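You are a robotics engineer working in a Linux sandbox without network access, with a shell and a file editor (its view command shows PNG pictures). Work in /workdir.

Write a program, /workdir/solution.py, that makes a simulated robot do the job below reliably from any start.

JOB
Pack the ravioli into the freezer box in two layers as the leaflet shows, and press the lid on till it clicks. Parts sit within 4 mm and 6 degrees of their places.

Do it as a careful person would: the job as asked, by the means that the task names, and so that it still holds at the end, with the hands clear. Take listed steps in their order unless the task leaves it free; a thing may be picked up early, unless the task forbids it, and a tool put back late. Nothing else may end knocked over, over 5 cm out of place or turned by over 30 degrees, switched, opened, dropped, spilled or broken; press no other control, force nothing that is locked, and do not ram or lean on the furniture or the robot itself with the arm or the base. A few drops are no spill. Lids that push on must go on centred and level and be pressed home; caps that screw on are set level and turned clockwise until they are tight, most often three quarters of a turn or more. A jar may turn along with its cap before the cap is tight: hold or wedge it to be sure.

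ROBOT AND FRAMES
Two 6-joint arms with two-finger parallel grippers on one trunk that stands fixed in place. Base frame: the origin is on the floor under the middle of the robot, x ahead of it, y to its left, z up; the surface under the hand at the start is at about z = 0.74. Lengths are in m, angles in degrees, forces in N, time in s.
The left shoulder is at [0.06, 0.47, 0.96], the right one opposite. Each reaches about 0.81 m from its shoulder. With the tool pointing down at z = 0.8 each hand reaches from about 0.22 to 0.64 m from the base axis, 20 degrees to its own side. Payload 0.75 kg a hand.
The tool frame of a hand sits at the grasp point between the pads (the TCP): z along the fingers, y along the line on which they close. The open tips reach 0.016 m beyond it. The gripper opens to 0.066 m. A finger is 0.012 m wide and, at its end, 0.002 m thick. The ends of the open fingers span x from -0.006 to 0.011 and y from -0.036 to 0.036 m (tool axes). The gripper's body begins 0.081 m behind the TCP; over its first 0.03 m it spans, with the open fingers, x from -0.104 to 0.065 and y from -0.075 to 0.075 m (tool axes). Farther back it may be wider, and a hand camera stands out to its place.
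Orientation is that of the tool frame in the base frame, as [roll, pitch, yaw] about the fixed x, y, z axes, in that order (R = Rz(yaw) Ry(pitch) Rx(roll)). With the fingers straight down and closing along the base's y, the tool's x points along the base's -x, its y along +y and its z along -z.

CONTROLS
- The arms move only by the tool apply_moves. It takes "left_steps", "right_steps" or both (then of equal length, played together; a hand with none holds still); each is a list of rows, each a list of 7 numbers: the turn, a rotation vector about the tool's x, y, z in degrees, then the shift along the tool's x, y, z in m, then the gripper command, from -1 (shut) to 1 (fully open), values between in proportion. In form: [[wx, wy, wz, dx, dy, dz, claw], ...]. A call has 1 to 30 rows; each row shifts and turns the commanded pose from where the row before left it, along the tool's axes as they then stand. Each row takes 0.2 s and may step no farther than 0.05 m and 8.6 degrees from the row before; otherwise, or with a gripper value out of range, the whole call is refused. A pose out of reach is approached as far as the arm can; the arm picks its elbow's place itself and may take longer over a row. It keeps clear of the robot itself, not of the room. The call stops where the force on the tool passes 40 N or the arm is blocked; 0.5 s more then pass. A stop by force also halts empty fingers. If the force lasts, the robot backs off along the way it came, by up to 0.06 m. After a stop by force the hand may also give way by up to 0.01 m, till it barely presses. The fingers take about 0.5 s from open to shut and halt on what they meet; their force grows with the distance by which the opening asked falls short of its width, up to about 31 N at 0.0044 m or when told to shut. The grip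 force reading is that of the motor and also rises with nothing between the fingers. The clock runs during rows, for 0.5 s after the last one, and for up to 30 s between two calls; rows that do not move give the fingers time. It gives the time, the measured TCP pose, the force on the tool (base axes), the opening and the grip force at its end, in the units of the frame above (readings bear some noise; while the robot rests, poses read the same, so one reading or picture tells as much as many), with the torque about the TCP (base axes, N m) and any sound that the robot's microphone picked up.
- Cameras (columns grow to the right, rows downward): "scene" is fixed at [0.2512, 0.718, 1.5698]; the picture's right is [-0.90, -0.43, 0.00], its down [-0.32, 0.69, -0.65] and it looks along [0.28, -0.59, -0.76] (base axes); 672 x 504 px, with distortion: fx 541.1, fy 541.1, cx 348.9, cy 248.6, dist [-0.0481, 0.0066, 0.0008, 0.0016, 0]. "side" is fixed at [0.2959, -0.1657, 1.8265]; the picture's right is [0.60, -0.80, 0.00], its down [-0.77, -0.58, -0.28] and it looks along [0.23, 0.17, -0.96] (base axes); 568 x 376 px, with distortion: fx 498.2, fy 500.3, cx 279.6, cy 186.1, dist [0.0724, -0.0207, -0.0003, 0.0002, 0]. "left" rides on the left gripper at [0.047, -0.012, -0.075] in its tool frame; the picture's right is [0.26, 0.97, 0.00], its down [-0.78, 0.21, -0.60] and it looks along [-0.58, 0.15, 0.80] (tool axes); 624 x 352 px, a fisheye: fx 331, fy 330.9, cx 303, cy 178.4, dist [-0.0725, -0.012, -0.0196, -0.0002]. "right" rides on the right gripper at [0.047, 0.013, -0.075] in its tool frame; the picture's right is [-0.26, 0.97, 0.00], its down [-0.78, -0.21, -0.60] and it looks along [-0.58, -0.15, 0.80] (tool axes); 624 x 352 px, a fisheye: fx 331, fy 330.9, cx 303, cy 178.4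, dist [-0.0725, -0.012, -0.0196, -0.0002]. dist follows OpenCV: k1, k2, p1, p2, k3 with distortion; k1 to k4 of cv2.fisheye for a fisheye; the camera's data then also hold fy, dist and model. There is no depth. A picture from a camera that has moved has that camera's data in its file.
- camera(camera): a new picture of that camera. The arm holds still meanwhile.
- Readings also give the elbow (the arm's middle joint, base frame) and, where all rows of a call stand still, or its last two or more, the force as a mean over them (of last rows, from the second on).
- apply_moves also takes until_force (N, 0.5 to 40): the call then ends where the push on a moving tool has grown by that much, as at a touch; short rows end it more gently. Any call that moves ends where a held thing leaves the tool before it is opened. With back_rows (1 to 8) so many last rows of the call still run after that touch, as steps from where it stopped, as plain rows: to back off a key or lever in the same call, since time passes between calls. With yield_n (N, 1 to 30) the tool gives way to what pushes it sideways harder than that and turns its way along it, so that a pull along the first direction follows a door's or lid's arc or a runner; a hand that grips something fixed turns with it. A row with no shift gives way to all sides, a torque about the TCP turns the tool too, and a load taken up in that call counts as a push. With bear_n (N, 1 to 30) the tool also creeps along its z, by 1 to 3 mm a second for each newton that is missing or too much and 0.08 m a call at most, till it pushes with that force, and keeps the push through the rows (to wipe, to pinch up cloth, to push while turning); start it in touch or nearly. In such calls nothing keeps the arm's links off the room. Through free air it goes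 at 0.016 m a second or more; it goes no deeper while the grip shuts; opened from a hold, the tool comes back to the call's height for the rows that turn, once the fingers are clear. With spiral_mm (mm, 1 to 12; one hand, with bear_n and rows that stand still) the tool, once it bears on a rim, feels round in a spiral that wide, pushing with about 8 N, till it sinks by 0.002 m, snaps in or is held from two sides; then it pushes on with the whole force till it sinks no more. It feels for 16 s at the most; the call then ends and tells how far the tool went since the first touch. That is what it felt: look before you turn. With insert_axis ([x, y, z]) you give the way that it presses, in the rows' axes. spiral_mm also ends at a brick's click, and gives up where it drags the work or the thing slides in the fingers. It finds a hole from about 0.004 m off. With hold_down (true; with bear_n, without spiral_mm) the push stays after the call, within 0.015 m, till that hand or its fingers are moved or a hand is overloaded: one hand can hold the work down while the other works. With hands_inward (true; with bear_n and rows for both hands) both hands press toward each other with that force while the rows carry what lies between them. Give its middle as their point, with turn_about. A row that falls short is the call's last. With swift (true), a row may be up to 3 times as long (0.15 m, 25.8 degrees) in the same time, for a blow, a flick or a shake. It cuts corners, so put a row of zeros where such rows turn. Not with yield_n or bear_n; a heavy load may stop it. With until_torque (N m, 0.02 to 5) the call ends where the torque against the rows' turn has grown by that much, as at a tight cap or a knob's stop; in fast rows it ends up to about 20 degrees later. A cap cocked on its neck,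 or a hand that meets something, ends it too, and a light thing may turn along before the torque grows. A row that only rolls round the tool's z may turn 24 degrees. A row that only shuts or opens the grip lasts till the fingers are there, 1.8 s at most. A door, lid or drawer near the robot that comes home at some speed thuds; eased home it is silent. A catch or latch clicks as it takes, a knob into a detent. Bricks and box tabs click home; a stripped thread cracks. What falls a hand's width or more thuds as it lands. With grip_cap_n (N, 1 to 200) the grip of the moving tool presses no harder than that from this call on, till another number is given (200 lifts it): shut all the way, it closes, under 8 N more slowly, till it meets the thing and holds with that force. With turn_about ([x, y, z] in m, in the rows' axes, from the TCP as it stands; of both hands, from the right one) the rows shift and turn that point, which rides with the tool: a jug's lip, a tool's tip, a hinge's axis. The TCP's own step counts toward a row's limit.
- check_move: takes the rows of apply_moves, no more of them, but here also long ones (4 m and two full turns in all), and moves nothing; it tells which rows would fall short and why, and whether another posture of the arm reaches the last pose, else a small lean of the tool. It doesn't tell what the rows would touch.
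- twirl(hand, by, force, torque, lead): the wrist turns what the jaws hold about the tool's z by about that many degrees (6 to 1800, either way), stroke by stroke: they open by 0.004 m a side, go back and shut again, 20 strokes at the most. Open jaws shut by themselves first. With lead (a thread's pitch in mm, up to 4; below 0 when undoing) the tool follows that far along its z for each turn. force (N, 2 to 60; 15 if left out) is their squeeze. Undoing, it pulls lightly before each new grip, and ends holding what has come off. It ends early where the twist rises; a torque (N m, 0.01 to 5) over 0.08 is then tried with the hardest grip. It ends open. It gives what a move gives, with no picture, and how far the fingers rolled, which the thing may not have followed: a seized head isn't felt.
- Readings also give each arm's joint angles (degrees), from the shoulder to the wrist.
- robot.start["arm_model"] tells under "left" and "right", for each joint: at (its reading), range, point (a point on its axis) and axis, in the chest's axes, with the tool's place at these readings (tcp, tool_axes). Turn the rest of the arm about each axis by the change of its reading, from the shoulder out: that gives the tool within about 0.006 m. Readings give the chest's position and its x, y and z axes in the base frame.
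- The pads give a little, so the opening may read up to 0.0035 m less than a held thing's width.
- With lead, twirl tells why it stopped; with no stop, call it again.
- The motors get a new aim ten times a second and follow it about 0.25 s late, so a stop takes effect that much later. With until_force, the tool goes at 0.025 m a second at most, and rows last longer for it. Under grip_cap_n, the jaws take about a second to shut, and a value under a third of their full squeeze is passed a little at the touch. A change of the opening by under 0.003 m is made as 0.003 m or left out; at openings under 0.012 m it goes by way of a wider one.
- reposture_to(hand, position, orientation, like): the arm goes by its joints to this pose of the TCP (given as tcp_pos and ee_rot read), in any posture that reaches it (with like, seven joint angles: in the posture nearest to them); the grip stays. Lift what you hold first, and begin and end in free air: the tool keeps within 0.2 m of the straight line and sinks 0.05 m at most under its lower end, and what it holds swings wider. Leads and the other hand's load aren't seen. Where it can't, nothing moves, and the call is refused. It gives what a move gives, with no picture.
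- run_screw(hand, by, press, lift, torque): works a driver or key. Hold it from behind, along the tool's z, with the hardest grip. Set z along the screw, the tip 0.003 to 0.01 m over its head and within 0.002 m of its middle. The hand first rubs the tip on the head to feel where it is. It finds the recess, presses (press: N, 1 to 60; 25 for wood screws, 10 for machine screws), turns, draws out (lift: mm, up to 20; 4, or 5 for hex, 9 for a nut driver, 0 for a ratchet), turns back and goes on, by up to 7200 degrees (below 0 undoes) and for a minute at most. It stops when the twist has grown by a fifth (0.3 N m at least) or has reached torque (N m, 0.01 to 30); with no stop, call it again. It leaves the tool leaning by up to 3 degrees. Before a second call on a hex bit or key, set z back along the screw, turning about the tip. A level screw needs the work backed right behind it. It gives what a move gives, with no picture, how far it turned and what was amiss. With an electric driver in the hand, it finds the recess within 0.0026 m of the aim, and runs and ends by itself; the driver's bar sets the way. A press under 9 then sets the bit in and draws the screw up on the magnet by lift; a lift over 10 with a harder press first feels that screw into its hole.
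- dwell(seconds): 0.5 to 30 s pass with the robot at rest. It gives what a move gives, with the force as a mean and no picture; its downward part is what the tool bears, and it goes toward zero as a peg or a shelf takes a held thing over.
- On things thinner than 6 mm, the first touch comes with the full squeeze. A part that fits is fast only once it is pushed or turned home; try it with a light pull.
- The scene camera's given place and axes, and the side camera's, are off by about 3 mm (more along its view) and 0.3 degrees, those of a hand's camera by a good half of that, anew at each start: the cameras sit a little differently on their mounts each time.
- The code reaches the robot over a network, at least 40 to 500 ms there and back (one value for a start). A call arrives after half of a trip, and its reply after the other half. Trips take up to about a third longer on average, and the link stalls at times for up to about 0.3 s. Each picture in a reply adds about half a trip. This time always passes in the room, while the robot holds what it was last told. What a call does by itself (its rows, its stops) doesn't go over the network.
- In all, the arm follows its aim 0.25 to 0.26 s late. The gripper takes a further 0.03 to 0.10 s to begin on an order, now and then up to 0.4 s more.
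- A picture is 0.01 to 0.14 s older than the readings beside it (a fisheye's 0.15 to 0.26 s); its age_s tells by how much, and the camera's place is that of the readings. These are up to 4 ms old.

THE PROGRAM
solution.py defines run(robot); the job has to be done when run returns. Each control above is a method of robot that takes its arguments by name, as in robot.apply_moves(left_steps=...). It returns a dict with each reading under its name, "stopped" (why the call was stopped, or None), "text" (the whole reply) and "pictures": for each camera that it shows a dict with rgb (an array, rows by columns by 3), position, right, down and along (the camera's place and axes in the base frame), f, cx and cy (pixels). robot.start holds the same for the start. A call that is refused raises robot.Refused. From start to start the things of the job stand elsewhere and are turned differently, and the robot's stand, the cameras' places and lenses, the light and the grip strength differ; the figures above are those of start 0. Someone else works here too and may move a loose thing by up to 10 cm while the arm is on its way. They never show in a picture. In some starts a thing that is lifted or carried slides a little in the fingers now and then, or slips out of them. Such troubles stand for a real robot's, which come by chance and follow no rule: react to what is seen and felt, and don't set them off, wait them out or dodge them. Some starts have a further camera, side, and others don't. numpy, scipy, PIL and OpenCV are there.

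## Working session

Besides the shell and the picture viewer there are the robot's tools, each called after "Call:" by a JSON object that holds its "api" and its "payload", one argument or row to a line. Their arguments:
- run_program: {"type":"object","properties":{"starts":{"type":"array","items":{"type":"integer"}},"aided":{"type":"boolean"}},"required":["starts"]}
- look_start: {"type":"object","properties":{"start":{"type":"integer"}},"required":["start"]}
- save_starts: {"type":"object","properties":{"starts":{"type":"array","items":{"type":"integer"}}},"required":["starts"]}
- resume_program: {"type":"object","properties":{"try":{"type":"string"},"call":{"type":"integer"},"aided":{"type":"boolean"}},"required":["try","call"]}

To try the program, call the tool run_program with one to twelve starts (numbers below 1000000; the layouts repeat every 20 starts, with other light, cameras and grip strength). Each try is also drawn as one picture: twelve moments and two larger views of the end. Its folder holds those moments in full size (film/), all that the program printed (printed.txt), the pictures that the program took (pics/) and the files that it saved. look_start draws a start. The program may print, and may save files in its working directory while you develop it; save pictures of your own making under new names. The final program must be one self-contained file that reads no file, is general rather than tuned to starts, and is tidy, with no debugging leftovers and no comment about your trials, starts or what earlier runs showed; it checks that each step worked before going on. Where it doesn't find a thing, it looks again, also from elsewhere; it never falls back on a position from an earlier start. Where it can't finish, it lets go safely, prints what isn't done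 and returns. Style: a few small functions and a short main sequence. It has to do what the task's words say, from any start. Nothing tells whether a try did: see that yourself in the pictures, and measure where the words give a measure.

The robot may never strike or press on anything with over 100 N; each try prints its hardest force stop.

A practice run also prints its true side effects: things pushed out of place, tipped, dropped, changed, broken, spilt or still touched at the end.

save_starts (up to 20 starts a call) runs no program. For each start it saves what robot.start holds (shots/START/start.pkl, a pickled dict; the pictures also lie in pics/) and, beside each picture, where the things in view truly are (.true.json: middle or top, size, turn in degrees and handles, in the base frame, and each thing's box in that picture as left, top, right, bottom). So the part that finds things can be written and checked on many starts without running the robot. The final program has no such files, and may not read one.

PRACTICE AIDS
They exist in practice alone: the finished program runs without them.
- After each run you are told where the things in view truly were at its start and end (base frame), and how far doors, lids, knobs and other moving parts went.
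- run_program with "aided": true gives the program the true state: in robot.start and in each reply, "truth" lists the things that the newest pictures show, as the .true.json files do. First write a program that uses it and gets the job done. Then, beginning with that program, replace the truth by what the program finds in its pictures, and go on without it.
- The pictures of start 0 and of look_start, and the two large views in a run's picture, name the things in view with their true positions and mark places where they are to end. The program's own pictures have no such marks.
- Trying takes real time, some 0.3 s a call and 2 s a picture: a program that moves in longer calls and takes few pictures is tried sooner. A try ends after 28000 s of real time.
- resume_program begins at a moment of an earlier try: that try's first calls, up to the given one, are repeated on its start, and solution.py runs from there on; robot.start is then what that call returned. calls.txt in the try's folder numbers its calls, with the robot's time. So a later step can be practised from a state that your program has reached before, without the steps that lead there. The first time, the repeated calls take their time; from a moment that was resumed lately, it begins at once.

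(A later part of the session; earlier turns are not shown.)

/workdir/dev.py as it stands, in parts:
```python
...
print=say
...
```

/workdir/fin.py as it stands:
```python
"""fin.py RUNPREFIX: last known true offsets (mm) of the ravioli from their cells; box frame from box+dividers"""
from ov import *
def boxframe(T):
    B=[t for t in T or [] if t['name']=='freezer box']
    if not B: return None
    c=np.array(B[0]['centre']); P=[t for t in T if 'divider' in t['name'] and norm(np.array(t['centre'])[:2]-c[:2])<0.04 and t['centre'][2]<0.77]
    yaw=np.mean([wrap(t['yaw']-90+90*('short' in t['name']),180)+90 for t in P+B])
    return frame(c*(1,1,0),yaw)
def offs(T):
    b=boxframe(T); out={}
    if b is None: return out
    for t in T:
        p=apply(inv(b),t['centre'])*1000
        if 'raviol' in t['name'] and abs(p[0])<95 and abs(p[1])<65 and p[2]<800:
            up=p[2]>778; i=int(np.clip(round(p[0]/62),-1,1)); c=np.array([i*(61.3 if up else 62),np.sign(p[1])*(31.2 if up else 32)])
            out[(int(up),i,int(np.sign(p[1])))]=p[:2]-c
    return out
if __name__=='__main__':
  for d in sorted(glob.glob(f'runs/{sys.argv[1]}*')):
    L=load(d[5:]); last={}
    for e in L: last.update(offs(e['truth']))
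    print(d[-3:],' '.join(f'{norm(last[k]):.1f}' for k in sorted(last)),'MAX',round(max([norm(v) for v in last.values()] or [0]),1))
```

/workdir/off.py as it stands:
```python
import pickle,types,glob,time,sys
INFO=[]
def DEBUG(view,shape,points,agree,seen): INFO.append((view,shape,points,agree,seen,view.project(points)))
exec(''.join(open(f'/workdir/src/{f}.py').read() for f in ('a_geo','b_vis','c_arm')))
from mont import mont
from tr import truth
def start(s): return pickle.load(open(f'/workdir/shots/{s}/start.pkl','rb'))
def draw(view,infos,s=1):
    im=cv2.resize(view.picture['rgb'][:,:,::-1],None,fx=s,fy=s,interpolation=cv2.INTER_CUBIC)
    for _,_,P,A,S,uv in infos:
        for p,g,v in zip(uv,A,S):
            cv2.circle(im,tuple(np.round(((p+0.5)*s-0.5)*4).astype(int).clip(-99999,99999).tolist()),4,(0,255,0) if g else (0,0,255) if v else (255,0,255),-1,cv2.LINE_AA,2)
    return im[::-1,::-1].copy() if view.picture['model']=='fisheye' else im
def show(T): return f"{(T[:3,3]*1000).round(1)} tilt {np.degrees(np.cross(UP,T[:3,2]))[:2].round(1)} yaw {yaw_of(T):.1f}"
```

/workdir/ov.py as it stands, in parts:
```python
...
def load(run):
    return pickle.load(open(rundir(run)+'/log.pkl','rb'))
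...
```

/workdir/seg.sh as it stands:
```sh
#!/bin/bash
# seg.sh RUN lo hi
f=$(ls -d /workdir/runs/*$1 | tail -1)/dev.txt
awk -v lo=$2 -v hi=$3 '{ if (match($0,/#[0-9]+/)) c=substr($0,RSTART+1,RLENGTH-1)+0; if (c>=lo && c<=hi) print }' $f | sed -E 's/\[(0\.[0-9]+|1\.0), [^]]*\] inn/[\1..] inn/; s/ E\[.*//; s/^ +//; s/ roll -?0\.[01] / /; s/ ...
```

```bash
cd /workdir && for s in 180 173 175 183; do echo == $s; grep -n -E "^misfit.*raviolo|^at |^== " runs/029_start$s/dev.txt | cut -c1-90 | awk '{$1=$1};1' | paste -sd'|' | sed 's/|[0-9]*:at /\n at /g; s/misfit [a-z]* raviolo/mf/g' | cut -c1-170; done
```

```text
== 180
2:== room for the hands call 1 clock 2.5|19:== room for the box call 17 clock 35.2|35:== box call 32 clock 69.8|74:== long divider call 59 clock 121.4|118:== short divide
 at [ 0.3 -0.4 4. ] t[0.2 0.2] y-145.5|211:mf [ 0.4 -0.3 -0.3] t[0. 0.1] y-145.6|212:== orange raviolo call 160 clock 310.1
 at [ 0.5 -0.7 4.3] t[ 0.2 -0.1] y-94.6|263:mf [ 0.5 -0.8 -0.2] t[0. 0.1] y-94.2|264:== orange raviolo call 201 clock 392.7
 at [ 0.3 -0.6 2.6] t[ 0.1 -0.1] y-109.8|319:mf [ 1.5 -0.9 -0.4] t[0. 0.1] y-109.4|320:== orange raviolo call 247 clock 490.2
 at [0.3 0.1 4.4] t[ 0.1 -0.1] y-5.1|378:mf [ 0.6 0.2 -0.3] t[0. 0.1] y-5.3|379:== orange raviolo call 293 clock 580.7
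 at [-0.3 0.1 3.5] t[0.3 0.1] y-165.1|431:mf [ 0.8 -1.6 -0.2] t[0. 0.1] y-165.4|432:== orange raviolo call 332 clock 658.6
 at [ 0.5 -1.2 3.8] t[-0.7 -0.3] y9.7|491:mf [-0.7 -1.6 -0.1] t[0. 0.1] y9.8|492:== orange raviolo call 377 clock 745.2|549:== shelf call 414 clock 824.8
 at [ 0.7 -0.1 3.6] t[ 0.7 -0.2] y-125.1|605:mf [ 1.7 -0.9 0.1] t[ 0. -0.] y-125.1|606:== pink raviolo call 454 clock 897.2
 at [ 0.5 -0.2 3.2] t[-0.3 -0. ] y-64.6|663:mf [ 0.6 -0.7 0.1] t[-0. 0.] y-64.8|664:== pink raviolo call 494 clock 980.8
 at [-0.2 -0.4 5. ] t[0.5 0.6] y-84.7|725:mf [ 1.1 -0.7 -0. ] t[-0. 0.] y-84.6|726:== green raviolo call 539 clock 1076.1
 at [0.4 0.1 4.2] t[-0.4 0.1] y-24.5|792:mf [ 0.9 -0.1 -0.1] t[-0. 0.] y-24.3|793:== green raviolo call 586 clock 1171.3
 at [ 0.2 -0.3 4.9] t[ 0.2 -0. ] y174.7|857:mf [ 0.8 -1.3 0.1] t[-0. 0.] y174.6|858:== green raviolo call 631 clock 1261.1
 at [-0.1 0.8 5.3] t[-0. -0.3] y-14.7|926:mf [ 0. 0.3 -0. ] t[-0.1 0. ] y-14.5|927:== green raviolo call 679 clock 1359.5|972:== lid call 703 clock 1411.6|989:== FINAL
== 173
2:== room for the hands call 1 clock 2.5|16:== room for the box call 14 clock 27.4|33:== box call 30 clock 60.0|76:== long divider call 61 clock 108.1|116:== short divide
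 at [-0. 0.5 4.3] t[0.4 0. ] y-97.2|207:mf [-0.6 -0.8 -0.1] t[-0. 0.1] y-97.5|208:== orange raviolo call 156 clock 267.0
 at [0.7 0.3 3.5] t[-0. 0.1] y-81.5|261:mf [ 0.4 0. -0.1] t[-0. 0.1] y-81.6|262:== orange raviolo call 199 clock 339.5
 at [ 0. -0.8 3. ] t[0. 0.2] y-107.3|317:mf [-0.9 -3.6 -0.3] t[-0.1 0.1] y-107.0|324:mf [ 0.7 -1.6 -0.2] t[-0. 0.] y-106.2|325:== orange raviolo call 251 clock 437.4
 at [-0.7 0.1 3.7] t[ 0.7 -0.6] y-122.4|382:mf [-0.5 0.4 -0.2] t[-0. 0.] y-123.1|383:== orange raviolo call 295 clock 502.1
 at [-0.8 -0.2 3.2] t[-0.2 0.1] y-102.4|442:mf [-1.1 -1.1 -0.2] t[-0. 0.] y-102.8|443:== orange raviolo call 341 clock 576.3
 at [-0.8 0.4 3. ] t[0.1 0.1] y-87.2|509:mf [-0.6 0.5 -0.2] t[-0. 0.] y-86.9|510:== orange raviolo call 392 clock 661.9|548:== shelf call 416 clock 706.9
 at [ 0.6 -0.2 3.1] t[ 0.6 -0.2] y-112.2|604:mf [ 0.6 -2. 0.2] t[ 0. -0.] y-112.0|611:mf [ 1.8 -2.3 0. ] t[0. 0.] y-111.6
 at [-0.1 0.1 2.8] t[ 0.4 -0.1] y-111.8|634:mf [-0.4 0.5 0.2] t[0. 0.] y-111.5|635:== pink raviolo call 480 clock 809.0
 at [0.1 0. 3.7] t[0.1 0. ] y-92.1|697:mf [ 0.3 -0. 0.1] t[0. 0.1] y-92.4|698:== pink raviolo call 525 clock 877.5
 at [0. 0.7 2.8] t[ 0. -0.1] y-97.4|757:mf [ 0.7 -0.5 -0. ] t[0. 0.1] y-97.0|758:== green raviolo call 568 clock 952.7
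 at [ 0.6 -0.5 4.4] t[ 0.3 -0. ] y-142.8|820:mf [ 1. -1.1 -0.1] t[0. 0.1] y-142.8|821:== green raviolo call 611 clock 1026.5
 at [-0.4 -0.8 3.6] t[-0.2 -0.5] y-112.1|884:mf [ 0.2 -2. 0.2] t[0. 0.1] y-112.0|885:== green raviolo call 654 clock 1094.1
 at [ 0.5 -0.5 4.1] t[ 0.1 -0.1] y-66.7|950:mf [ 0.2 -0.9 0.1] t[0. 0.1] y-66.8|951:== green raviolo call 697 clock 1167.6|995:== lid call 721 clock 1217.3|1012:== FINAL
== 175
2:== room for the hands call 1 clock 2.2|17:== room for the box call 15 clock 30.3|34:== box call 32 clock 66.6|74:== long divider call 60 clock 118.4|114:== short divide
 at [ 0.3 -0.2 4.9] t[-1.2 -0.1] y126.6|207:mf [ 0.5 0.2 -0.2] t[ 0.1 -0. ] y126.6|208:== orange raviolo call 156 clock 289.1
 at [ 0.3 -0.3 2.6] t[ 0.4 -0.5] y116.8|258:mf [ 0. -0.3 -0.7] t[-0. -0.] y117.1|259:== orange raviolo call 196 clock 367.2
 at [-0.2 -0.7 2.9] t[-0.2 -0. ] y166.6|316:mf [-0.1 -1.2 -0.2] t[-0. -0.] y166.5|317:== orange raviolo call 242 clock 457.7
 at [0.5 1.1 3.8] t[0.1 0.2] y31.7|376:mf [-1.2 2.4 -0.3] t[0. 0.] y31.4|386:mf [-0.7 1.8 -0.2] t[ 0. -0.] y31.5|387:== orange raviolo call 297 clock 554.9
 at [0.5 0.4 4.1] t[-0. -0.2] y61.1|445:mf [ 0.8 -0.9 -0.3] t[0. 0.] y61.4|446:== orange raviolo call 341 clock 633.0
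 at [0.1 0.6 2.9] t[-0.3 -0.2] y81.5|507:mf [-1.7 -2.6 -0.3] t[ 0.1 -0. ] y81.6|517:mf [-3.6 -0.2 -0.7] t[-8.7 0.5] y81.5
 at [-0.3 0.5 7.4] t[-5.6 -5.7] y81.2|544:mf [-0.5 2.9 -0.3] t[ 0. -0.] y81.3|551:mf [-1. 3.5 -0.2] t[ 0. -0.] y81.6
 at [0.2 1. 3.9] t[0.5 0.1] y81.8|580:mf [ 0.8 0.6 -0.3] t[ 0. -0.] y81.8|581:== orange raviolo call 451 clock 843.9|622:== shelf call 479 clock 902.4
 at [-0.2 0.4 3.8] t[0.8 0.1] y127.1|685:mf [-0.8 0.7 0.1] t[0.1 0. ] y126.7|686:== pink raviolo call 525 clock 978.0
 at [-0.3 -0.1 3.8] t[0.3 0.1] y76.2|745:mf [-1.8 0.1 0.2] t[0. 0.] y76.3|746:== pink raviolo call 567 clock 1051.1
 at [-0.8 -0.4 4.2] t[-0.4 -0.2] y171.5|808:mf [-0.7 0.4 -0. ] t[0.1 0. ] y171.9|809:== green raviolo call 611 clock 1132.2
 at [-0.2 0.3 4. ] t[ 0.2 -0. ] y31.3|872:mf [-2. 1.6 0. ] t[0.1 0. ] y31.5|879:mf [-2.1 1.4 -0. ] t[ 0. -0.] y31.7
 at [-0.5 -0. 3.5] t[-0.2 0.2] y32.1|907:mf [-1.1 -0.2 0.1] t[ 0. -0.] y32.3|908:== green raviolo call 683 clock 1254.1
 at [0.8 0.3 3.5] t[ 0.2 -0.4] y151.7|976:mf [ 0.9 -0.1 0. ] t[0. 0.] y151.4|977:== green raviolo call 730 clock 1346.4
 at [-0.1 -0.8 3.6] t[0.1 0. ] y121.2|1044:mf [-1.6 -1.9 0. ] t[0. 0.] y121.6|1051:mf [-1.7 -1. -0.1] t[ 0. -0.] y122.0|1052:== green raviolo call 785 clock 1454.9|1096:=
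== 183
2:== room for the hands call 1 clock 2.5|16:== room for the box call 14 clock 30.3|34:== box call 31 clock 65.4|77:== long divider call 62 clock 118.4|119:== short divide
 at [0.1 0.8 3.3] t[-0.3 0.1] y-147.8|218:mf [-0.9 2.4 -0.3] t[-0. 0.1] y-148.1|228:mf [-1.4 0.8 -1.5] t[13.5 0.3] y-148.8
 at [ 0.2 -0.4 8.2] t[12.9 -4.6] y-149.6|254:mf [ 1. -1. -0.3] t[-0. 0.] y-149.6|255:== orange raviolo call 197 clock 352.2
 at [-0.1 -0.3 2.7] t[-0.2 -0.1] y-26.5|307:mf [-0.9 -0.8 -0.3] t[0. 0.] y-26.8|308:== orange raviolo call 239 clock 431.5
 at [-0.2 0.1 2.4] t[0.1 0.3] y-91.1|362:mf [-0.8 0.9 -0.4] t[-0. 0.] y-91.3|363:== orange raviolo call 284 clock 526.0
 at [ 0.8 -0.3 3.4] t[-0.2 -0.2] y-100.8|416:mf [-0.1 0.7 -0.4] t[ 0. -0.] y-100.9|417:== orange raviolo call 325 clock 598.4
 at [0.2 0.4 3.8] t[-0. 0.] y-51.5|471:mf [ 0.4 1.5 -0.3] t[-0. -0.] y-51.0|472:== orange raviolo call 366 clock 677.7
 at [-0.4 -1. 4.5] t[-0.3 -0.2] y-121.7|547:mf [-0.7 -1.2 -0.3] t[-0. 0.] y-121.8|548:== orange raviolo call 427 clock 791.2|590:== shelf call 455 clock 844.9
 at [ 0.4 -0.5 2.8] t[0. 0.] y-56.7|644:mf [0.5 0.5 0.1] t[ 0. -0.] y-56.8|645:== pink raviolo call 493 clock 916.5
 at [ 0.2 -0.2 3.4] t[-0.1 0. ] y-66.3|707:mf [-0.9 -0.7 0. ] t[0. 0.] y-66.3|708:== pink raviolo call 538 clock 995.1
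 at [ 0.1 -0.1 3.7] t[-0.1 -0.2] y-101.5|773:mf [-0.6 1.2 -0. ] t[0. 0.] y-101.8|774:== green raviolo call 587 clock 1088.6
 at [0.7 0.2 5.8] t[-1.4 1.2] y-141.0|834:mf [ 0.2 -0.2 -0.1] t[0. 0.] y-141.1|835:== green raviolo call 628 clock 1163.3
 at [0.3 0.1 3.7] t[ 0.3 -0. ] y-152.4|900:mf [ 0.4 0.6 -0. ] t[0. 0.] y-152.3|901:== green raviolo call 673 clock 1249.9
 at [-0.3 0. 3.7] t[-0.1 -0. ] y-71.2|964:mf [-0.8 -0.3 -0.1] t[0. 0.] y-70.9|965:== green raviolo call 716 clock 1330.8|1009:== lid call 739 clock 1382.0|1026:== FINAL
```

```bash
cd /workdir && ./seg.sh 029_start180 378 414 175 | head -70; python3 - <<'EOF'
import sys; sys.argv=['x']
from fin import *
L=load('029_start180'); seen=set()
for e in L:
    if 370<e['call']<460 and e['call'] not in seen:
        seen.add(e['call']); T=e['truth'] or []
        print(e['call'],[(t['name'][:9],(np.array(t['centre'])*1000).round().astype(int).tolist(),t['yaw'],t['tilt']) for t in T if t['name'] in('freezer box','box shelf')], {k:v.round(1).tolist() for k,v in offs(T).items()})
EOF
```

```text
mv#378 r to [ 394.1 -288. 897.8] hd 28.6 lean -0.0 off [-0.5 1.9 0.5] r[ 0.2 -0.7 -0.2] F[3.8, 1.7, -0.1] st 0.00
spot#379 shelf [ 453.6 -256.8 752. ] y92.6 [0.95] inn[-0.2 -1.3 0.1] v0.8 TRUE [ 447 -260 765] y-88 t0
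mv#380 r to [ 453.6 -256.8 818. ] hd -87.4 lean -0.0 off [-1.1 -1.3 0.2] r[-0.3 0.5 0. ] F[1.1, -0.1, 2.6] st 0.00
spot#381 shelf [ 453.6 -256.6 752.1] y92.5 [0.8] inn[-0. 0.3 0.1] v0.7 TRUE [ 447 -260 765] y-88 t0
mv#382 r to [ 453.6 -256.6 781.1] hd -87.5 lean -0.0 off [ 0.4 -0.6 0.4] r[ 0. -0.1 -0.2] F[1.6, 0.6, 1.4] st 0.00
spot#383 shelf [ 453.6 -256.4 752.1] y92.5 [0.76] inn[-0. 0.2 0.1] v0.7 TRUE [ 447 -260 765] y-88 t0
mv#384 r to [ 453.6 -256.4 763.1] hd -87.5 lean -0.0 off [-0.2 -0.7 -0.3] r[ 0.2 -0.2 -0.1] F[1.1, 0.9, 1.7] st 0.00
grip#385 right 0.0000 {'grip_cap_n': 31} -> w 0.0031 F 32.9 at [ 453.7 -257.6 762.6] hd -87.3 lean -0.2 roll 0.2
mv#386 r to [ 453.7 -257.6 792.6] hd -87.3 lean -0.2 roll 0.2 off [1.3 0.1 1.2] r[-0.3 0.1 -0.1] F[0.8, 0.5, -2.7] st 0.00
mv#388 r to [ 441.7 -531.3 911.8] hd -6.3 lean -0.0 off [-1.7 0.4 -1.7] r[ 0.6 -0.2 0.2] F[0.8, -0.5, -3.1] st 0.00
spot#389 box [ 599.3 -287. 751.8] y90.1 [0.73] inn[1.2 1.7 0.6] v2.0 TRUE [ 592 -292 779] y-90 t0
mv#390 r to [ 600.9 -283.4 851.7] hd 89.8 lean 4.9 roll -6.9 off [ 0.4 -1. -6.2] r[-0.3 0.3 -0.2] F[0.8, 0.5, 1.0] st 0.13
mv#392 r to [ 601. -283.5 836.8] hd 89.9 lean 4.5 roll -7.0 off [ 0.6 -1.9 1.8] r[-0.3 0.2 -0.1] F[1.2, -0.4, 0.3] st 0.08
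mv#393 r to [ 601. -283.5 836.8] hd 89.9 lean 4.5 roll -7.0 off [-0.1 -0.8 -2.4] r[-0. 0.1 -0. ] F[5.2, 1.6, -0.8] st 0.08
mv#394 r to [ 601. -283.5 822.8] hd 89.9 lean 4.5 roll -7.0 off [0. 1. 0.9] r[ 0.2 -0.3 0. ] F[1.1, -0.3, 1.6] st 0.03
mv#395 r to [ 593.7 -291.4 807.4] hd -269.8 lean -0.5 off [2.3 2.6 6.3] r[ 0.3 -0.7 0.7] F[-7.9, -1.8, 3.2] st 0.47
the shelf does not go down
mv#396 r to [ 596.1 -288.8 855. ] hd -269.1 lean -0.2 roll -0.7 off [ -3. -1. -10.5] r[-0.6 1.2 -0.4] F[1.6, 0.0, -3.9] st 0.63
mv#397 l to [461.7 343.5 959. ] hd -17.5 lean -0.0 off [ 0.7 -0.8 0.2] r[-0. 0. -0.] F[-2.1, 0.1, -0.3] st 0.00
mv#398 r to [ 441.8 -531.3 912. ] hd -6.3 lean -0.0 off [-1.2 -0.1 3.2] r[ 0.9 -0.5 -0. ] F[4.5, -1.0, -1.2] st 0.00
spot#399 box [ 596.3 -285.6 752. ] y91.0 [0.69..] inn[-3.3 1.5 -1. ] v2.4 TRUE [ 587 -293 779] y-89 t0
mv#400 r to [ 439.7 -530.5 912. ] hd -6.0 lean -0.0 off [ 0.5 -1.6 -2. ] r[ 0.2 0.1 -0.3] F[-0.7, -1.0, 0.6] st 0.00
spot#401 box [ 596.4 -285.4 751.9] y91.0 [0.69..] inn[ 0. 0.2 -0.9] v2.2 TRUE [ 587 -293 779] y-89 t0
mv#402 r to [ 597.8 -281.5 851.8] hd -269.2 lean 4.6 roll -6.9 off [ 0.8 -0.8 -3. ] r[-0.7 -0. -0.1] F[0.8, 0.7, 0.5] st 0.09
mv#404 r to [ 597.9 -281.6 836.9] hd -269.1 lean 4.2 roll -7.0 off [-0.5 -0.7 -1.2] r[-0.4 0.3 0.2] F[-0.8, -1.0, 0.6] st 0.04
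mv#405 r to [ 597.9 -281.6 822.9] hd -269.1 lean 4.2 roll -7.0 off [-0.2 0.7 1.6] r[ 0.1 -0.1 0.2] F[0.2, -0.6, 1.1] st 0.00
mv#406 r to [ 590.8 -289.6 807.5] hd -268.8 lean -0.8 off [1.5 0.2 1.4] r[ 0.1 -0.5 -0. ] F[-3.7, -1.4, -0.7] st 0.43
mv#407 r to [ 593.8 -287.9 796.5] hd -268.8 lean -0.8 off [-1.4 0.1 -0.9] r[-0.1 0.4 -0.1] F[-6.5, -1.7, -0.2] st 0.48
mv#408 r to [ 593.8 -287.9 793.5] hd -268.8 lean -0.8 off [ 0.3 0.6 -1.1] r[ 0.1 -0.1 0. ] F[0.5, 0.1, 0.4] st 0.47
mv#409 r to [ 593.8 -287.9 793.5] hd -268.8 lean -0.8 off [ 0.2 -0.5 -0.8] r[-0.1 0.1 0. ] F[-3.6, -1.1, -1.6] st 0.47
mv#410 r to [ 593.8 -287.9 788.5] hd -268.8 lean -0.8 off [ 0.1 -0.3 1.1] r[-0.1 0.3 -0.1] F[-2.2, -0.4, 1.2] st 0.46
grip#411 right 0.0151 {} -> w 0.0151 F 0.1 at [ 594.7 -287.8 788.5] hd -268.9 lean -0.6 roll 0.0
mv#412 r to [ 594.7 -287.8 878.5] hd -268.9 lean -0.6 off [0.4 0.5 0.6] r[ 0. -0. 0.1] F[-0.3, 0.3, -1.6] st 0.79
grip#413 right 0.0660 {} -> w 0.0658 F 0.0 at [ 596.3 -286.4 887. ] hd -268.8 lean -0.6 roll -0.3
spot#414 box [ 594.2 -287.5 751.9] y91.2 [0.74] inn[-2.5 -2.1 -0.2] v0.8 TRUE [ 587 -293 779] y-89 t0
== shelf call 414 clock 824.8
377 [('freezer b', [592, -292, 779], -90.0, 0), ('box shelf', [447, -260, 765], -88.0, 0)] {(0, 1, 1): [0.9, 0.3], (0, -1, -1): [0.1, -0.3], (0, 1, -1): [2.1, -0.7], (0, -1, 1): [-0.1, -1.3], (0, 0, 1): [-0.1, -0.0], (0, 0, -1): [1.1, 0.0]}
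379 [('freezer b', [592, -292, 779], -90.0, 0), ('box shelf', [447, -260, 765], -88.0, 0)] {(0, 1, 1): [0.9, 0.3], (0, -1, -1): [0.1, -0.3], (0, 1, -1): [2.1, -0.7], (0, -1, 1): [-0.1, -1.3], (0, 0, 1): [-0.1, -0.0], (0, 0, -1): [1.1, 0.0]}
381 [('freezer b', [592, -292, 779], -90.0, 0), ('box shelf', [447, -260, 765], -88.0, 0)] {(0, 1, 1): [0.9, 0.3], (0, -1, -1): [0.1, -0.3], (0, 1, -1): [2.1, -0.7], (0, -1, 1): [-0.1, -1.3], (0, 0, 1): [-0.1, -0.0], (0, 0, -1): [1.1, 0.0]}
383 [('freezer b', [592, -292, 779], -90.0, 0), ('box shelf', [447, -260, 765], -88.0, 0)] {(0, 1, 1): [0.9, 0.3], (0, -1, -1): [0.1, -0.3], (0, 1, -1): [2.1, -0.7], (0, -1, 1): [-0.1, -1.3], (0, 0, 1): [-0.1, -0.0], (0, 0, -1): [1.1, 0.0]}
387 [('freezer b', [592, -292, 779], -90.0, 0), ('box shelf', [448, -260, 796], -88.0, 0)] {(0, 1, 1): [0.9, 0.3], (0, -1, -1): [0.1, -0.3], (0, 1, -1): [2.1, -0.7], (0, -1, 1): [-0.1, -1.3], (0, 0, 1): [-0.1, -0.0], (0, 0, -1): [1.1, 0.0]}
389 [('freezer b', [592, -292, 779], -90.0, 0), ('box shelf', [430, -534, 913], -7.0, 0)] {(0, 1, 1): [0.9, 0.3], (0, -1, -1): [0.1, -0.3], (0, 1, -1): [2.1, -0.7], (0, -1, 1): [-0.1, -1.3], (0, 0, 1): [-0.1, -0.0], (0, 0, -1): [1.1, 0.0]}
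391 [('freezer b', [592, -292, 779], -90.0, 0), ('box shelf', [595, -289, 847], 90.0, 8)] {(0, 1, 1): [0.9, 0.3], (0, -1, -1): [0.1, -0.3], (0, 1, -1): [2.1, -0.7], (0, -1, 1): [-0.1, -1.3], (0, 0, 1): [-0.1, -0.0], (0, 0, -1): [1.1, 0.0]}
399 [('freezer b', [587, -293, 779], -89.0, 0), ('box shelf', [430, -534, 917], -7.0, 1)] {(0, 1, 1): [0.6, 3.9], (0, -1, -1): [-0.5, 1.1], (0, 1, -1): [1.5, 1.9], (0, -1, 1): [-0.5, -0.9], (0, 0, 1): [-0.4, 2.0], (0, 0, -1): [0.5, 1.0]}
401 [('freezer b', [587, -293, 779], -89.0, 0), ('box shelf', [430, -535, 912], -7.0, 0)] {(0, 1, 1): [0.6, 3.9], (0, -1, -1): [-0.5, 1.1], (0, 1, -1): [1.5, 1.9], (0, -1, 1): [-0.5, -0.9], (0, 0, 1): [-0.4, 2.0], (0, 0, -1): [0.5, 1.0]}
403 [('freezer b', [587, -293, 779], -89.0, 0), ('box shelf', [592, -287, 851], 91.0, 8)] {(0, 1, 1): [0.6, 3.9], (0, -1, -1): [-0.5, 1.1], (0, 1, -1): [1.5, 1.9], (0, -1, 1): [-0.5, -0.9], (0, 0, 1): [-0.4, 2.0], (0, 0, -1): [0.5, 1.0]}
414 [('freezer b', [587, -293, 779], -89.0, 0), ('box shelf', [587, -293, 791], 91.0, 0)] {(0, 1, 1): [0.6, 3.9], (0, -1, -1): [-0.6, 0.1], (0, 1, -1): [1.5, 0.9], (0, -1, 1): [-0.5, -1.9], (0, 0, 1): [-0.4, 1.0], (0, 0, -1): [0.4, -0.0]}
417 [('freezer b', [587, -293, 779], -89.0, 0), ('box shelf', [587, -293, 791], 91.0, 0)] {(0, 1, 1): [0.6, 3.9], (0, -1, -1): [-0.6, 0.1], (0, 1, -1): [1.5, 0.9], (0, -1, 1): [-0.5, -1.9], (0, 0, 1): [-0.4, 1.0], (0, 0, -1): [0.4, -0.0]}
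419 [('freezer b', [587, -293, 779], -89.0, 0), ('box shelf', [587, -293, 791], 91.0, 0)] {(0, 1, 1): [0.6, 3.9], (0, -1, -1): [-0.6, 0.1], (0, 1, -1): [1.5, 0.9], (0, -1, 1): [-0.5, -1.9], (0, 0, 1): [-0.4, 1.0], (0, 0, -1): [0.4, -0.0]}
421 [('freezer b', [587, -293, 779], -89.0, 0), ('box shelf', [587, -293, 791], 91.0, 0)] {(0, 1, 1): [0.6, 3.9], (0, -1, -1): [-0.6, 0.1], (0, 1, -1): [1.5, 0.9], (0, -1, 1): [-0.5, -1.9], (0, 0, 1): [-0.4, 1.0], (0, 0, -1): [0.4, -0.0]}
424 [('freezer b', [587, -293, 779], -89.0, 0), ('box shelf', [587, -293, 791], 91.0, 0)] {(0, 1, 1): [0.6, 3.9], (0, -1, -1): [-0.6, 0.1], (0, 1, -1): [1.5, 0.9], (0, -1, 1): [-0.5, -1.9], (0, 0, 1): [-0.4, 1.0], (0, 0, -1): [0.4, -0.0]}
428 [('freezer b', [587, -293, 779], -89.0, 0), ('box shelf', [587, -293, 791], 91.0, 0)] {(0, 1, 1): [0.6, 3.9], (0, -1, -1): [-0.6, 0.1], (0, 1, -1): [1.5, 0.9], (0, -1, 1): [-0.5, -1.9], (0, 0, 1): [-0.4, 1.0], (0, 0, -1): [0.4, -0.0]}
437 [('freezer b', [587, -293, 779], -89.0, 0), ('box shelf', [587, -293, 791], 91.0, 0)] {(0, 1, 1): [0.6, 3.9], (0, -1, -1): [-0.6, 0.1], (0, 1, -1): [1.5, 0.9], (0, -1, 1): [-0.5, -1.9], (0, 0, 1): [-0.4, 1.0], (0, 0, -1): [0.4, -0.0]}
440 [('freezer b', [587, -293, 779], -89.0, 0), ('box shelf', [587, -293, 791], 91.0, 0)] {(0, 1, 1): [0.6, 3.9], (0, -1, -1): [-0.6, 0.1], (0, 1, -1): [1.5, 0.9], (0, -1, 1): [-0.5, -1.9], (0, 0, 1): [-0.4, 1.0], (0, 0, -1): [0.4, -0.0]}
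444 [('freezer b', [587, -293, 779], -89.0, 0), ('box shelf', [587, -293, 791], 91.0, 0)] {(0, 1, 1): [0.6, 3.9], (0, -1, -1): [-0.6, 0.1], (0, 1, -1): [1.5, 0.9], (0, -1, 1): [-0.5, -1.9], (0, 0, 1): [-0.4, 1.0], (0, 0, -1): [0.4, -0.0]}
446 [('freezer b', [587, -293, 779], -89.0, 0), ('box shelf', [587, -293, 791], 91.0, 0)] {(0, 1, 1): [0.6, 3.9], (0, -1, -1): [-0.6, 0.1], (0, 1, -1): [1.5, 0.9], (0, -1, 1): [-0.5, -1.9], (0, 0, 1): [-0.4, 1.0], (0, 0, -1): [0.4, -0.0]}
454 [('freezer b', [587, -293, 779], -89.0, 0), ('box shelf', [587, -293, 791], 91.0, 0)] {(0, 1, 1): [0.6, 3.9], (0, -1, -1): [-0.6, 0.1], (0, 1, -1): [1.5, 0.9], (0, -1, 1): [-0.5, -1.9], (0, 0, 1): [-0.4, 1.0], (0, 0, -1): [0.4, -0.0], (1, 0, -1): [1.4, -0.8]}
458 [('freezer b', [587, -293, 779], -89.0, 0), ('box shelf', [587, -293, 791], 91.0, 0)] {(0, 1, 1): [0.6, 3.9], (0, -1, -1): [-0.6, 0.1], (0, 1, -1): [1.5, 0.9], (0, -1, 1): [-0.5, -1.9], (0, 0, 1): [-0.4, 1.0], (0, 0, -1): [0.4, -0.0], (1, 0, -1): [1.4, -0.8]}
```

```bash
cd /workdir && ./seg.sh 029_start179 292 322 175 | head -50; ./seg.sh 029_start179 558 618 175 | grep -v "mv#.* l to" | grep -E "grip#|spot#|not gripped|mv#(56[3-5]|57[89]|580|59[7-9]|61[2-4])"
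```

```text
mv#292 r to [429.2 -27.3 814.5] hd -70.0 lean -17.0 off [-1.2 -1.8 -2.1] r[-0.7 -0.2 0.4] F[0.7, 1.3, 2.1] st 0.05
spot#293 orange raviolo [415.7 -27.2 752.2] y-38.5 [0.92] inn[-13.9 0.5 0.3] v0.4 TRUE [421 -25 763] y70 t7
mv#294 r to [415.7 -27.2 814.7] hd -70.5 lean -17.0 off [ 1.2 0.3 -2.1] r[-0.1 -0.2 -0. ] F[5.4, 6.1, -1.5] st 0.00
spot#295 orange raviolo [415.7 -27.1 752.2] y-38.6 [0.93] inn[-0. 0. 0.1] v0.4 TRUE [421 -25 763] y70 t7
grip#296 right 0.0400 {} -> w 0.0389 F 0.1 at [416.3 -27.8 811.7] hd -71.0 lean -16.9 roll 0.1
mv#297 r to [415.7 -27.1 777.7] hd -70.6 lean -17.0 off [0.4 1.2 2.8] r[ 0.2 -0.1 0.4] F[1.3, 1.6, 0.6] st 0.00
spot#298 orange raviolo [415.7 -27.1 752.5] y-38.8 [0.69..] inn[-0. 0.1 0.5] v0.3 TRUE [421 -25 763] y70 t7
mv#299 r to [415.7 -27.1 760. ] hd -70.7 lean -17.0 off [1.3 1.8 3.1] r[ 0.3 -0.3 0.1] F[0.4, -0.5, 7.2] st 0.00
mv#300 r to [415.7 -27.1 760. ] hd -70.7 lean -17.0 off [1.7 1.9 2.9] r[ 0.5 -0.2 -0.5] F[2.2, 2.2, 10.9] st 0.00
mv#301 r to [415.7 -27.1 760. ] hd -70.7 lean -17.0 off [1.7 1.6 2.9] r[ 0.5 -0. -0.6] F[5.3, 5.1, 10.3] st 0.00
mv#302 r to [415.7 -27.1 760. ] hd -70.7 lean -17.0 off [1.7 0.8 2.6] r[ 0.5 -0.1 -0.4] F[5.7, 3.5, 11.5] st 0.00
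grip#303 right 0.0000 {'grip_cap_n': 3} -> w 0.037 F 3.8 at [418.5 -28.2 761.8] hd -71.1 lean -17.1 roll 0.5
the orange raviolo was not gripped
grip#304 right 0.0420 {} -> w 0.0424 F 0.0 at [420.7 -28.7 762.4] hd -71.4 lean -17.2 roll 0.8
mv#305 r to [420.7 -28.7 855.6] hd -71.4 lean -17.2 roll 0.8 off [-8.9 -4.3 -9.9] r[ 0.8 -0.6 -0.1] F[0.3, 1.2, -2.0] st 0.00
grip#306 right 0.0660 {} -> w 0.0659 F 0.0 at [412.2 -32.3 847.7] hd -71.4 lean -17.7 roll 1.7
mv#307 l to [410.6 336.8 959. ] hd -20.8 lean -0.0 off [ 0.3 1.1 -1.4] r[0.2 0.2 0.4] F[-3.6, 1.3, -0.3] st 0.00
mv#308 r to [ 488.1 -321.7 872.6] hd 19.1 lean -0.0 off [-2.1 0.2 -1.9] r[ 0.7 0.2 -0.2] F[5.0, 1.5, 0.2] st 0.00
spot#309 box [ 542.4 -304.1 751.8] y90.0 [0.74..] inn[ 0.8 -0.9 -0.4] v0.7 TRUE [ 547 -301 779] y-90 t0
mv#310 r to [380.4 -71. 872.6] hd 51.2 lean -0.0 off [ 1.2 -1.4 -0.9] r[-0.8 -0.4 0.1] F[-3.0, -5.6, -1.0] st 0.00
spot#311 orange raviolo [421.6 -31.6 752. ] y-38.9 [1.0] inn[ 6.2 -4.7 -0. ] v0.7 TRUE [425 -30 761] y62 t0
misfit orange raviolo [210.6 88.7 -3.9] y-129.0
mv#312 r to [421.6 -31.6 814.5] hd -50.0 lean -17.0 off [-1.5 -0.3 0.2] r[ 0.6 0.2 -0.2] F[0.7, 1.5, 1.6] st 0.36
spot#313 orange raviolo [421.1 -31.5 751.9] y-39.3 [0.87] inn[-0.6 0. -0.3] v0.4 TRUE [425 -30 761] y62 t0
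grip#314 right 0.0400 {} -> w 0.0389 F 0.1 at [419.7 -32.5 812.2] hd -50.1 lean -17.6 roll 0.0
mv#315 r to [421.1 -31.5 777.4] hd -50.3 lean -17.0 off [ 1.3 -0.6 2. ] r[-0.1 -0.3 -0. ] F[0.7, -0.1, 1.5] st 0.28
spot#316 orange raviolo [420.8 -31.5 751.8] y-39.4 [0.72..] inn[-0.3 -0.1 -0.2] v0.3 TRUE [425 -30 761] y62 t0
mv#317 r to [420.8 -31.5 759.3] hd -50.5 lean -17.0 off [-0. 0.1 -0.2] r[-0.1 0. 0.1] F[-0.5, -1.2, 2.9] st 0.26
grip#318 right 0.0000 {'grip_cap_n': 3} -> w 0.0319 F 2.8 at [421.6 -30.9 758.9] hd -50.5 lean -17.1 roll 0.0
mv#319 r to [421.6 -30.9 788.9] hd -50.5 lean -17.1 off [-1. -0.3 -2.5] r[-0.6 0.1 -0.1] F[0.4, -0.3, -2.8] st 0.30
mv#321 r to [ 510.2 -241.5 821.2] hd -45.0 lean -17.0 off [-0. 1.6 0.1] r[ 1.1 0.1 -0.1] F[0.5, -0.5, 0.6] st 0.00
spot#322 box [ 541.7 -304. 751.8] y90.1 [0.59..] inn[-0.8 0.5 -0.1] v0.4 TRUE [ 547 -301 779] y-90 t0
spot#558 pink raviolo [420.6 -31.3 752.5] y-54.1 [0.86] inn[-11.7 -2.1 1. ] v0.4 TRUE [424 -28 763] y-148 t6
grip#559 right 0.0400 {} -> w 0.0389 F 0.2 at [431.8 -33.5 806.8] hd -70.1 lean -16.1 roll -0.4
spot#561 pink raviolo [420.6 -31.4 753. ] y-54.5 [0.78] inn[-0. 0. 1.1] v0.3 TRUE [424 -28 763] y-148 t6
mv#563 r to [420.6 -31.4 760.5] hd -70.5 lean -17.0 off [2.5 1.4 0.7] r[ 0.3 -0.2 -0.2] F[4.6, 3.7, 0.4] st 0.00
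mv#564 r to [420.6 -31.4 760.5] hd -70.5 lean -17.0 off [-1. -1.4 -0.2] r[ 0. 0.1 -0.1] F[2.4, 2.4, -2.3] st 0.00
mv#565 r to [420.6 -31.4 760.5] hd -70.5 lean -17.0 off [-2.1 -1. -1.2] r[-0.1 0.2 0.3] F[-3.5, -4.1, 1.0] st 0.00
grip#566 right 0.0000 {'grip_cap_n': 3} -> w 0.0378 F 3.6 at [418.3 -31.5 759.7] hd -70.4 lean -16.7 roll -0.3
the pink raviolo was not gripped
grip#567 right 0.0428 {} -> w 0.0429 F 0.0 at [418.3 -31.5 759.6] hd -70.4 lean -16.7 roll -0.3
grip#569 right 0.0660 {} -> w 0.0659 F 0.1 at [417. -33. 854.] hd -70.2 lean -16.7 roll -0.5
spot#572 box [ 537.3 -308.9 751.7] y90.3 [0.73..] inn[ 0.2 -0.5 -0.6] v0.7 TRUE [ 542 -305 779] y-89 t0
spot#574 pink raviolo [421.1 -31.8 752. ] y-54.5 [1.0] inn[ 0.4 -0.4 -0.1] v0.7 TRUE [423 -30 763] y-145 t7
spot#576 pink raviolo [419.9 -32.8 752.6] y-54.7 [0.9] inn[-1.1 -1.1 1. ] v0.4 TRUE [423 -30 763] y-145 t7
grip#577 right 0.0400 {} -> w 0.0408 F 0.0 at [420.6 -32.4 810.4] hd -50.3 lean -17.4 roll -0.3
mv#578 r to [419.9 -32.8 778.1] hd -50.2 lean -17.0 off [1.9 2.4 4.7] r[ 0.2 -0.2 0.3] F[1.3, 0.5, 1.3] st 0.25
spot#579 pink raviolo [419.8 -32.9 753. ] y-55.0 [0.93] inn[-0.2 -0. 0.8] v0.3 TRUE [423 -30 763] y-145 t7
mv#580 r to [419.8 -32.9 760.5] hd -50.5 lean -17.0 off [-1. 0.1 -0.4] r[ 0.2 -0.1 0.2] F[1.3, 0.3, 1.3] st 0.23
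grip#581 right 0.0000 {'grip_cap_n': 3} -> w 0.0381 F 2.8 at [418.9 -33. 759.7] hd -50.4 lean -17.1 roll 0.2
the pink raviolo was not gripped
grip#582 right 0.0431 {} -> w 0.0432 F 0.0 at [418.2 -33.7 759.8] hd -50.4 lean -17.1 roll -0.0
grip#584 right 0.0660 {} -> w 0.0659 F 0.0 at [419.7 -33.8 856.2] hd -50.4 lean -16.5 roll 0.2
spot#587 box [ 537.3 -308.8 751.6] y90.4 [0.73..] inn[-0.3 -0. -0.7] v0.7 TRUE [ 542 -305 779] y-89 t0
spot#589 pink raviolo [420.1 -32. 752. ] y-54.8 [1.0] inn[ 0.3 0.8 -0.1] v0.7 TRUE [422 -30 763] y-150 t7
spot#592 pink raviolo [419.2 -32.6 752.5] y-55.0 [0.9] inn[-0.9 -0.6 1. ] v0.4 TRUE [422 -30 763] y-150 t7
grip#593 right 0.0400 {} -> w 0.0389 F 0.2 at [419.1 -34.2 812.5] hd -90.1 lean -17.1 roll -0.3
spot#595 pink raviolo [419.1 -32.8 753. ] y-55.2 [0.85] inn[-0.1 -0.1 1. ] v0.3 TRUE [422 -30 763] y-150 t7
mv#597 r to [419.1 -32.8 760.5] hd -90.3 lean -17.0 off [0.7 2.1 1.7] r[ 0.2 -0.2 0. ] F[1.2, 0.5, 6.8] st 0.20
mv#598 r to [419.1 -32.8 760.5] hd -90.3 lean -17.0 off [0.8 2. 1.4] r[ 0.4 -0. -0.2] F[2.6, 2.8, 8.2] st 0.20
mv#599 r to [419.1 -32.8 760.5] hd -90.3 lean -17.0 off [0.4 1.7 1.7] r[ 0.3 -0.2 -0.3] F[4.9, 5.1, 4.3] st 0.20
grip#600 right 0.0000 {'grip_cap_n': 3} -> w 0.0367 F 3.0 at [418.7 -32. 762.2] hd -90.4 lean -17.3 roll 0.1
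the pink raviolo was not gripped
grip#601 right 0.0417 {} -> w 0.0413 F 0.1 at [420.2 -32.3 762.6] hd -90.7 lean -17.5 roll 0.3
grip#603 right 0.0660 {} -> w 0.0659 F 0.0 at [419.2 -34.8 850.7] hd -90.4 lean -16.5 roll -0.1
spot#606 box [ 537.4 -308.9 751.5] y90.4 [0.72..] inn[-0.2 -0.1 -0.9] v0.7 TRUE [ 542 -305 779] y-89 t0
spot#608 pink raviolo [418.3 -33.7 751.9] y-55.1 [1.0] inn[-0.9 -0.9 -0.1] v0.7 TRUE [421 -32 763] y-149 t7
spot#610 pink raviolo [417.9 -34.2 752.4] y-55.2 [0.97] inn[-0.4 -0.6 0.8] v0.4 TRUE [421 -32 763] y-149 t7
grip#611 right 0.0400 {} -> w 0.0392 F 0.0 at [418.3 -34.8 809.8] hd -200.0 lean -17.1 roll 0.4
mv#612 r to [417.9 -34.2 777.9] hd -200.1 lean -17.0 off [1.1 1.9 5.3] r[0.2 0. 0.2] F[0.7, 1.1, 1.2] st 0.00
spot#613 pink raviolo [417.7 -34.1 752.8] y-55.3 [0.83] inn[-0.1 0. 0.9] v0.3 TRUE [421 -32 763] y-149 t7
mv#614 r to [417.7 -34.1 760.3] hd -200.3 lean -17.0 off [0.5 0.5 1.4] r[ 0.1 -0. -0.1] F[-0.1, 1.8, 0.5] st 0.00
grip#615 right 0.0000 {'grip_cap_n': 3} -> w 0.0316 F 3.4 at [418.4 -34.1 761.3] hd -200.3 lean -17.1 roll -0.0
```

```bash
cd /workdir && cat > t61.py <<'EOF'
"""true places of the ravioli at the relay, relative to the short dividers' start line"""
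from ov import *
import re, pickle
for d in sorted(sum((glob.glob(f'runs/{r}*') for r in sys.argv[1:]),[])):
    L=load(d[5:]); T0=None
    for e in L:
        S=[t for t in e['truth'] or [] if t['name']=='short divider' and t['centre'][2]<0.765]
        if len(S)==2: T0=np.mean([t['centre'] for t in S],0); break
    if T0 is None: print(d,'no'); continue
    lines=open(d+'/dev.txt').read().split('\n'); P=[]; armed=False
    for l in lines:
        if 'grip#' in l and ' left 0.05' in l: armed=True
        if armed and 'spot#' in l and 'raviolo' in l and 'TRUE' in l:
            m=re.search(r'TRUE \[(.*?)\] y\S+ t(\d+)',l); p=np.array(m.group(1).split(),float); P.append([*(p[:2]-T0[:2]*1000),int(m.group(2))]); armed=False
    P=np.array(P); print(d[-3:],'line',(T0[:2]*1000).round(),'n',len(P),'x min/med',P[:,0].min().round(),np.median(P[:,0]).round(),'y',np.median(P[:,1]).round(),'tilted',(P[:,2]>2).sum())
EOF
python3 t61.py 027 029 024; python3 - <<'EOF'
import cv2,glob
f=sorted(glob.glob('/workdir/runs/029_start179/p03*.png'))
a=[cv2.imread(f'/workdir/runs/029_start179/p{n:04d}.png') for n in (293,311)]
cv2.imwrite('/workdir/v/a.png',cv2.hconcat(a))
EOF
```

```text
120 line [445.   0.] n 12 x min/med -57.0 40.0 y -35.0 tilted 0
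123 line [ 395. -150.] n 11 x min/med 35.0 37.0 y 55.0 tilted 0Traceback (most recent call last):
  File "/workdir/t61.py", line 15, in <module>
    P=np.array(P); print(d[-3:],'line',(T0[:2]*1000).round(),'n',len(P),'x min/med',P[:,0].min().round(),np.median(P[:,0]).round(),'y',np.median(P[:,1]).round(),'tilted',(P[:,2]>2).sum())
                                                                                    ~^^^^^
IndexError: too many indices for array: array is 1-dimensional, but 2 were indexed
```

```bash
cd /workdir && sed -i 's/    P=np.array(P); print/    if not P: continue\n    P=np.array(P); print/' t61.py && python3 t61.py 027 029 024 | awk '{$1=$1};1'
```

```text
120 line [445. 0.] n 12 x min/med -57.0 40.0 y -35.0 tilted 0
123 line [ 395. -150.] n 11 x min/med 35.0 37.0 y 55.0 tilted 0
137 line [345. -50.] n 12 x min/med 58.0 60.0 y 34.0 tilted 0
138 line [395. 50.] n 12 x min/med 35.0 38.0 y -80.0 tilted 0
139 line [395. 0.] n 11 x min/med 34.0 36.0 y -20.0 tilted 0
140 line [445. 0.] n 12 x min/med -57.0 42.0 y -35.0 tilted 0
141 line [390. 3.] n 12 x min/med -58.0 51.0 y -25.0 tilted 0
142 line [338. -41.] n 12 x min/med 50.0 52.0 y 26.0 tilted 0
144 line [395. -50.] n 12 x min/med 42.0 44.0 y 19.0 tilted 0
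150 line [436. 63.] n 12 x min/med 54.0 58.0 y -91.0 tilted 0
145 line [345. -50.] n 12 x min/med -60.0 46.0 y 33.0 tilted 0
146 line [334. 10.] n 12 x min/med 60.0 62.0 y -18.0 tilted 0
147 line [340. -94.] n 12 x min/med 38.0 41.0 y 57.0 tilted 0
148 line [345. -50.] n 12 x min/med 44.0 46.0 y 12.0 tilted 0
149 line [395. 0.] n 12 x min/med 44.0 46.0 y -32.0 tilted 0
151 line [345. -50.] n 11 x min/med 43.0 54.0 y 26.0 tilted 0
153 line [ 345. -100.] n 12 x min/med 34.0 36.0 y 52.0 tilted 0
154 line [ 345. -100.] n 12 x min/med -21.0 41.0 y 66.0 tilted 0
155 line [395. -50.] n 12 x min/med 52.0 54.0 y 27.0 tilted 0
156 line [345. 0.] n 12 x min/med 32.0 35.0 y -28.0 tilted 0
160 line [445. 0.] n 12 x min/med -57.0 32.0 y -31.0 tilted 0
170 line [436. 63.] n 12 x min/med 48.0 50.0 y -92.0 tilted 0
172 line [ 395. -100.] n 12 x min/med 44.0 48.0 y 63.0 tilted 0
173 line [ 345. -100.] n 12 x min/med 33.0 36.0 y 51.0 tilted 0
174 line [ 345. -100.] n 11 x min/med 37.0 40.0 y 57.0 tilted 0
175 line [395. -50.] n 12 x min/med 43.0 46.0 y 27.0 tilted 0
176 line [345. 0.] n 12 x min/med 30.0 31.0 y -33.0 tilted 0
177 line [345. -50.] n 12 x min/med 58.0 61.0 y 32.0 tilted 0
178 line [395. 50.] n 12 x min/med 36.0 40.0 y -80.0 tilted 0
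179 line [395. 0.] n 12 x min/med 25.0 28.0 y -28.0 tilted 11
180 line [445. 0.] n 12 x min/med -57.0 36.0 y -40.0 tilted 0
183 line [ 395. -150.] n 12 x min/med 32.0 34.0 y 56.0 tilted 0
192 line [ 395. -100.] n 12 x min/med 34.0 37.0 y 69.0 tilted 0
198 line [395. 50.] n 12 x min/med 39.0 41.0 y -76.0 tilted 0
```

View /workdir/v/a.png

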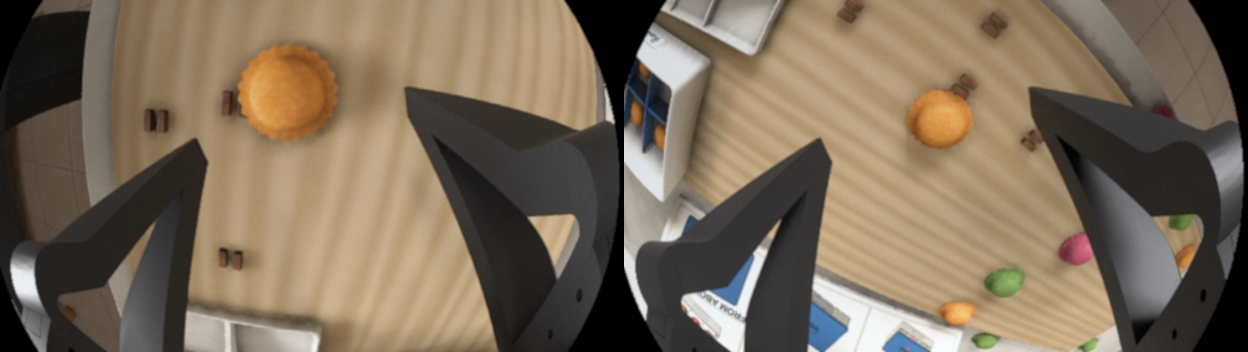

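```bash
cd /workdir && for r in 01[0-9] 02[0-4] 027 028 029; do cat runs/${r}_start*/printed.txt 2>/dev/null; done | grep "slipped" | sed 's/^\[[0-9]*\] //; s/orange\|pink\|green//' | sort | uniq -c; ls -d runs/01[0-9]_* runs/02[0-4]_* runs/02[789]_* | wc -l; grep -l "divider slipped" runs/0*/printed.txt | grep -v -E "02[56]_"; for r in 018 019 024 027 028 029; do echo $r $(cat runs/${r}_start*/printed.txt | grep slipped | sed 's/^\[[0-9]*\] //; s/ slipped.*//; s/the //; s/orange \|pink \|green //' | sort | uniq -c | tr '\n' ' '); done
```

```text
      1 TROUBLE the box slipped out of the fingers
     26 the  raviolo slipped out of the fingers
      5 the box slipped out of the fingers
      6 the lid slipped out of the fingers
      2 the long divider slipped out of the fingers
      2 the shelf slipped out of the fingers
134
runs/022_start123/printed.txt
runs/024_start143/printed.txt
018 1 box 1 lid 4 raviolo
019 1 box 3 raviolo
024 2 lid 1 long divider 5 raviolo 1 shelf
027 3 box 7 raviolo 1 shelf
028 4 raviolo
029 1 lid 1 raviolo
```

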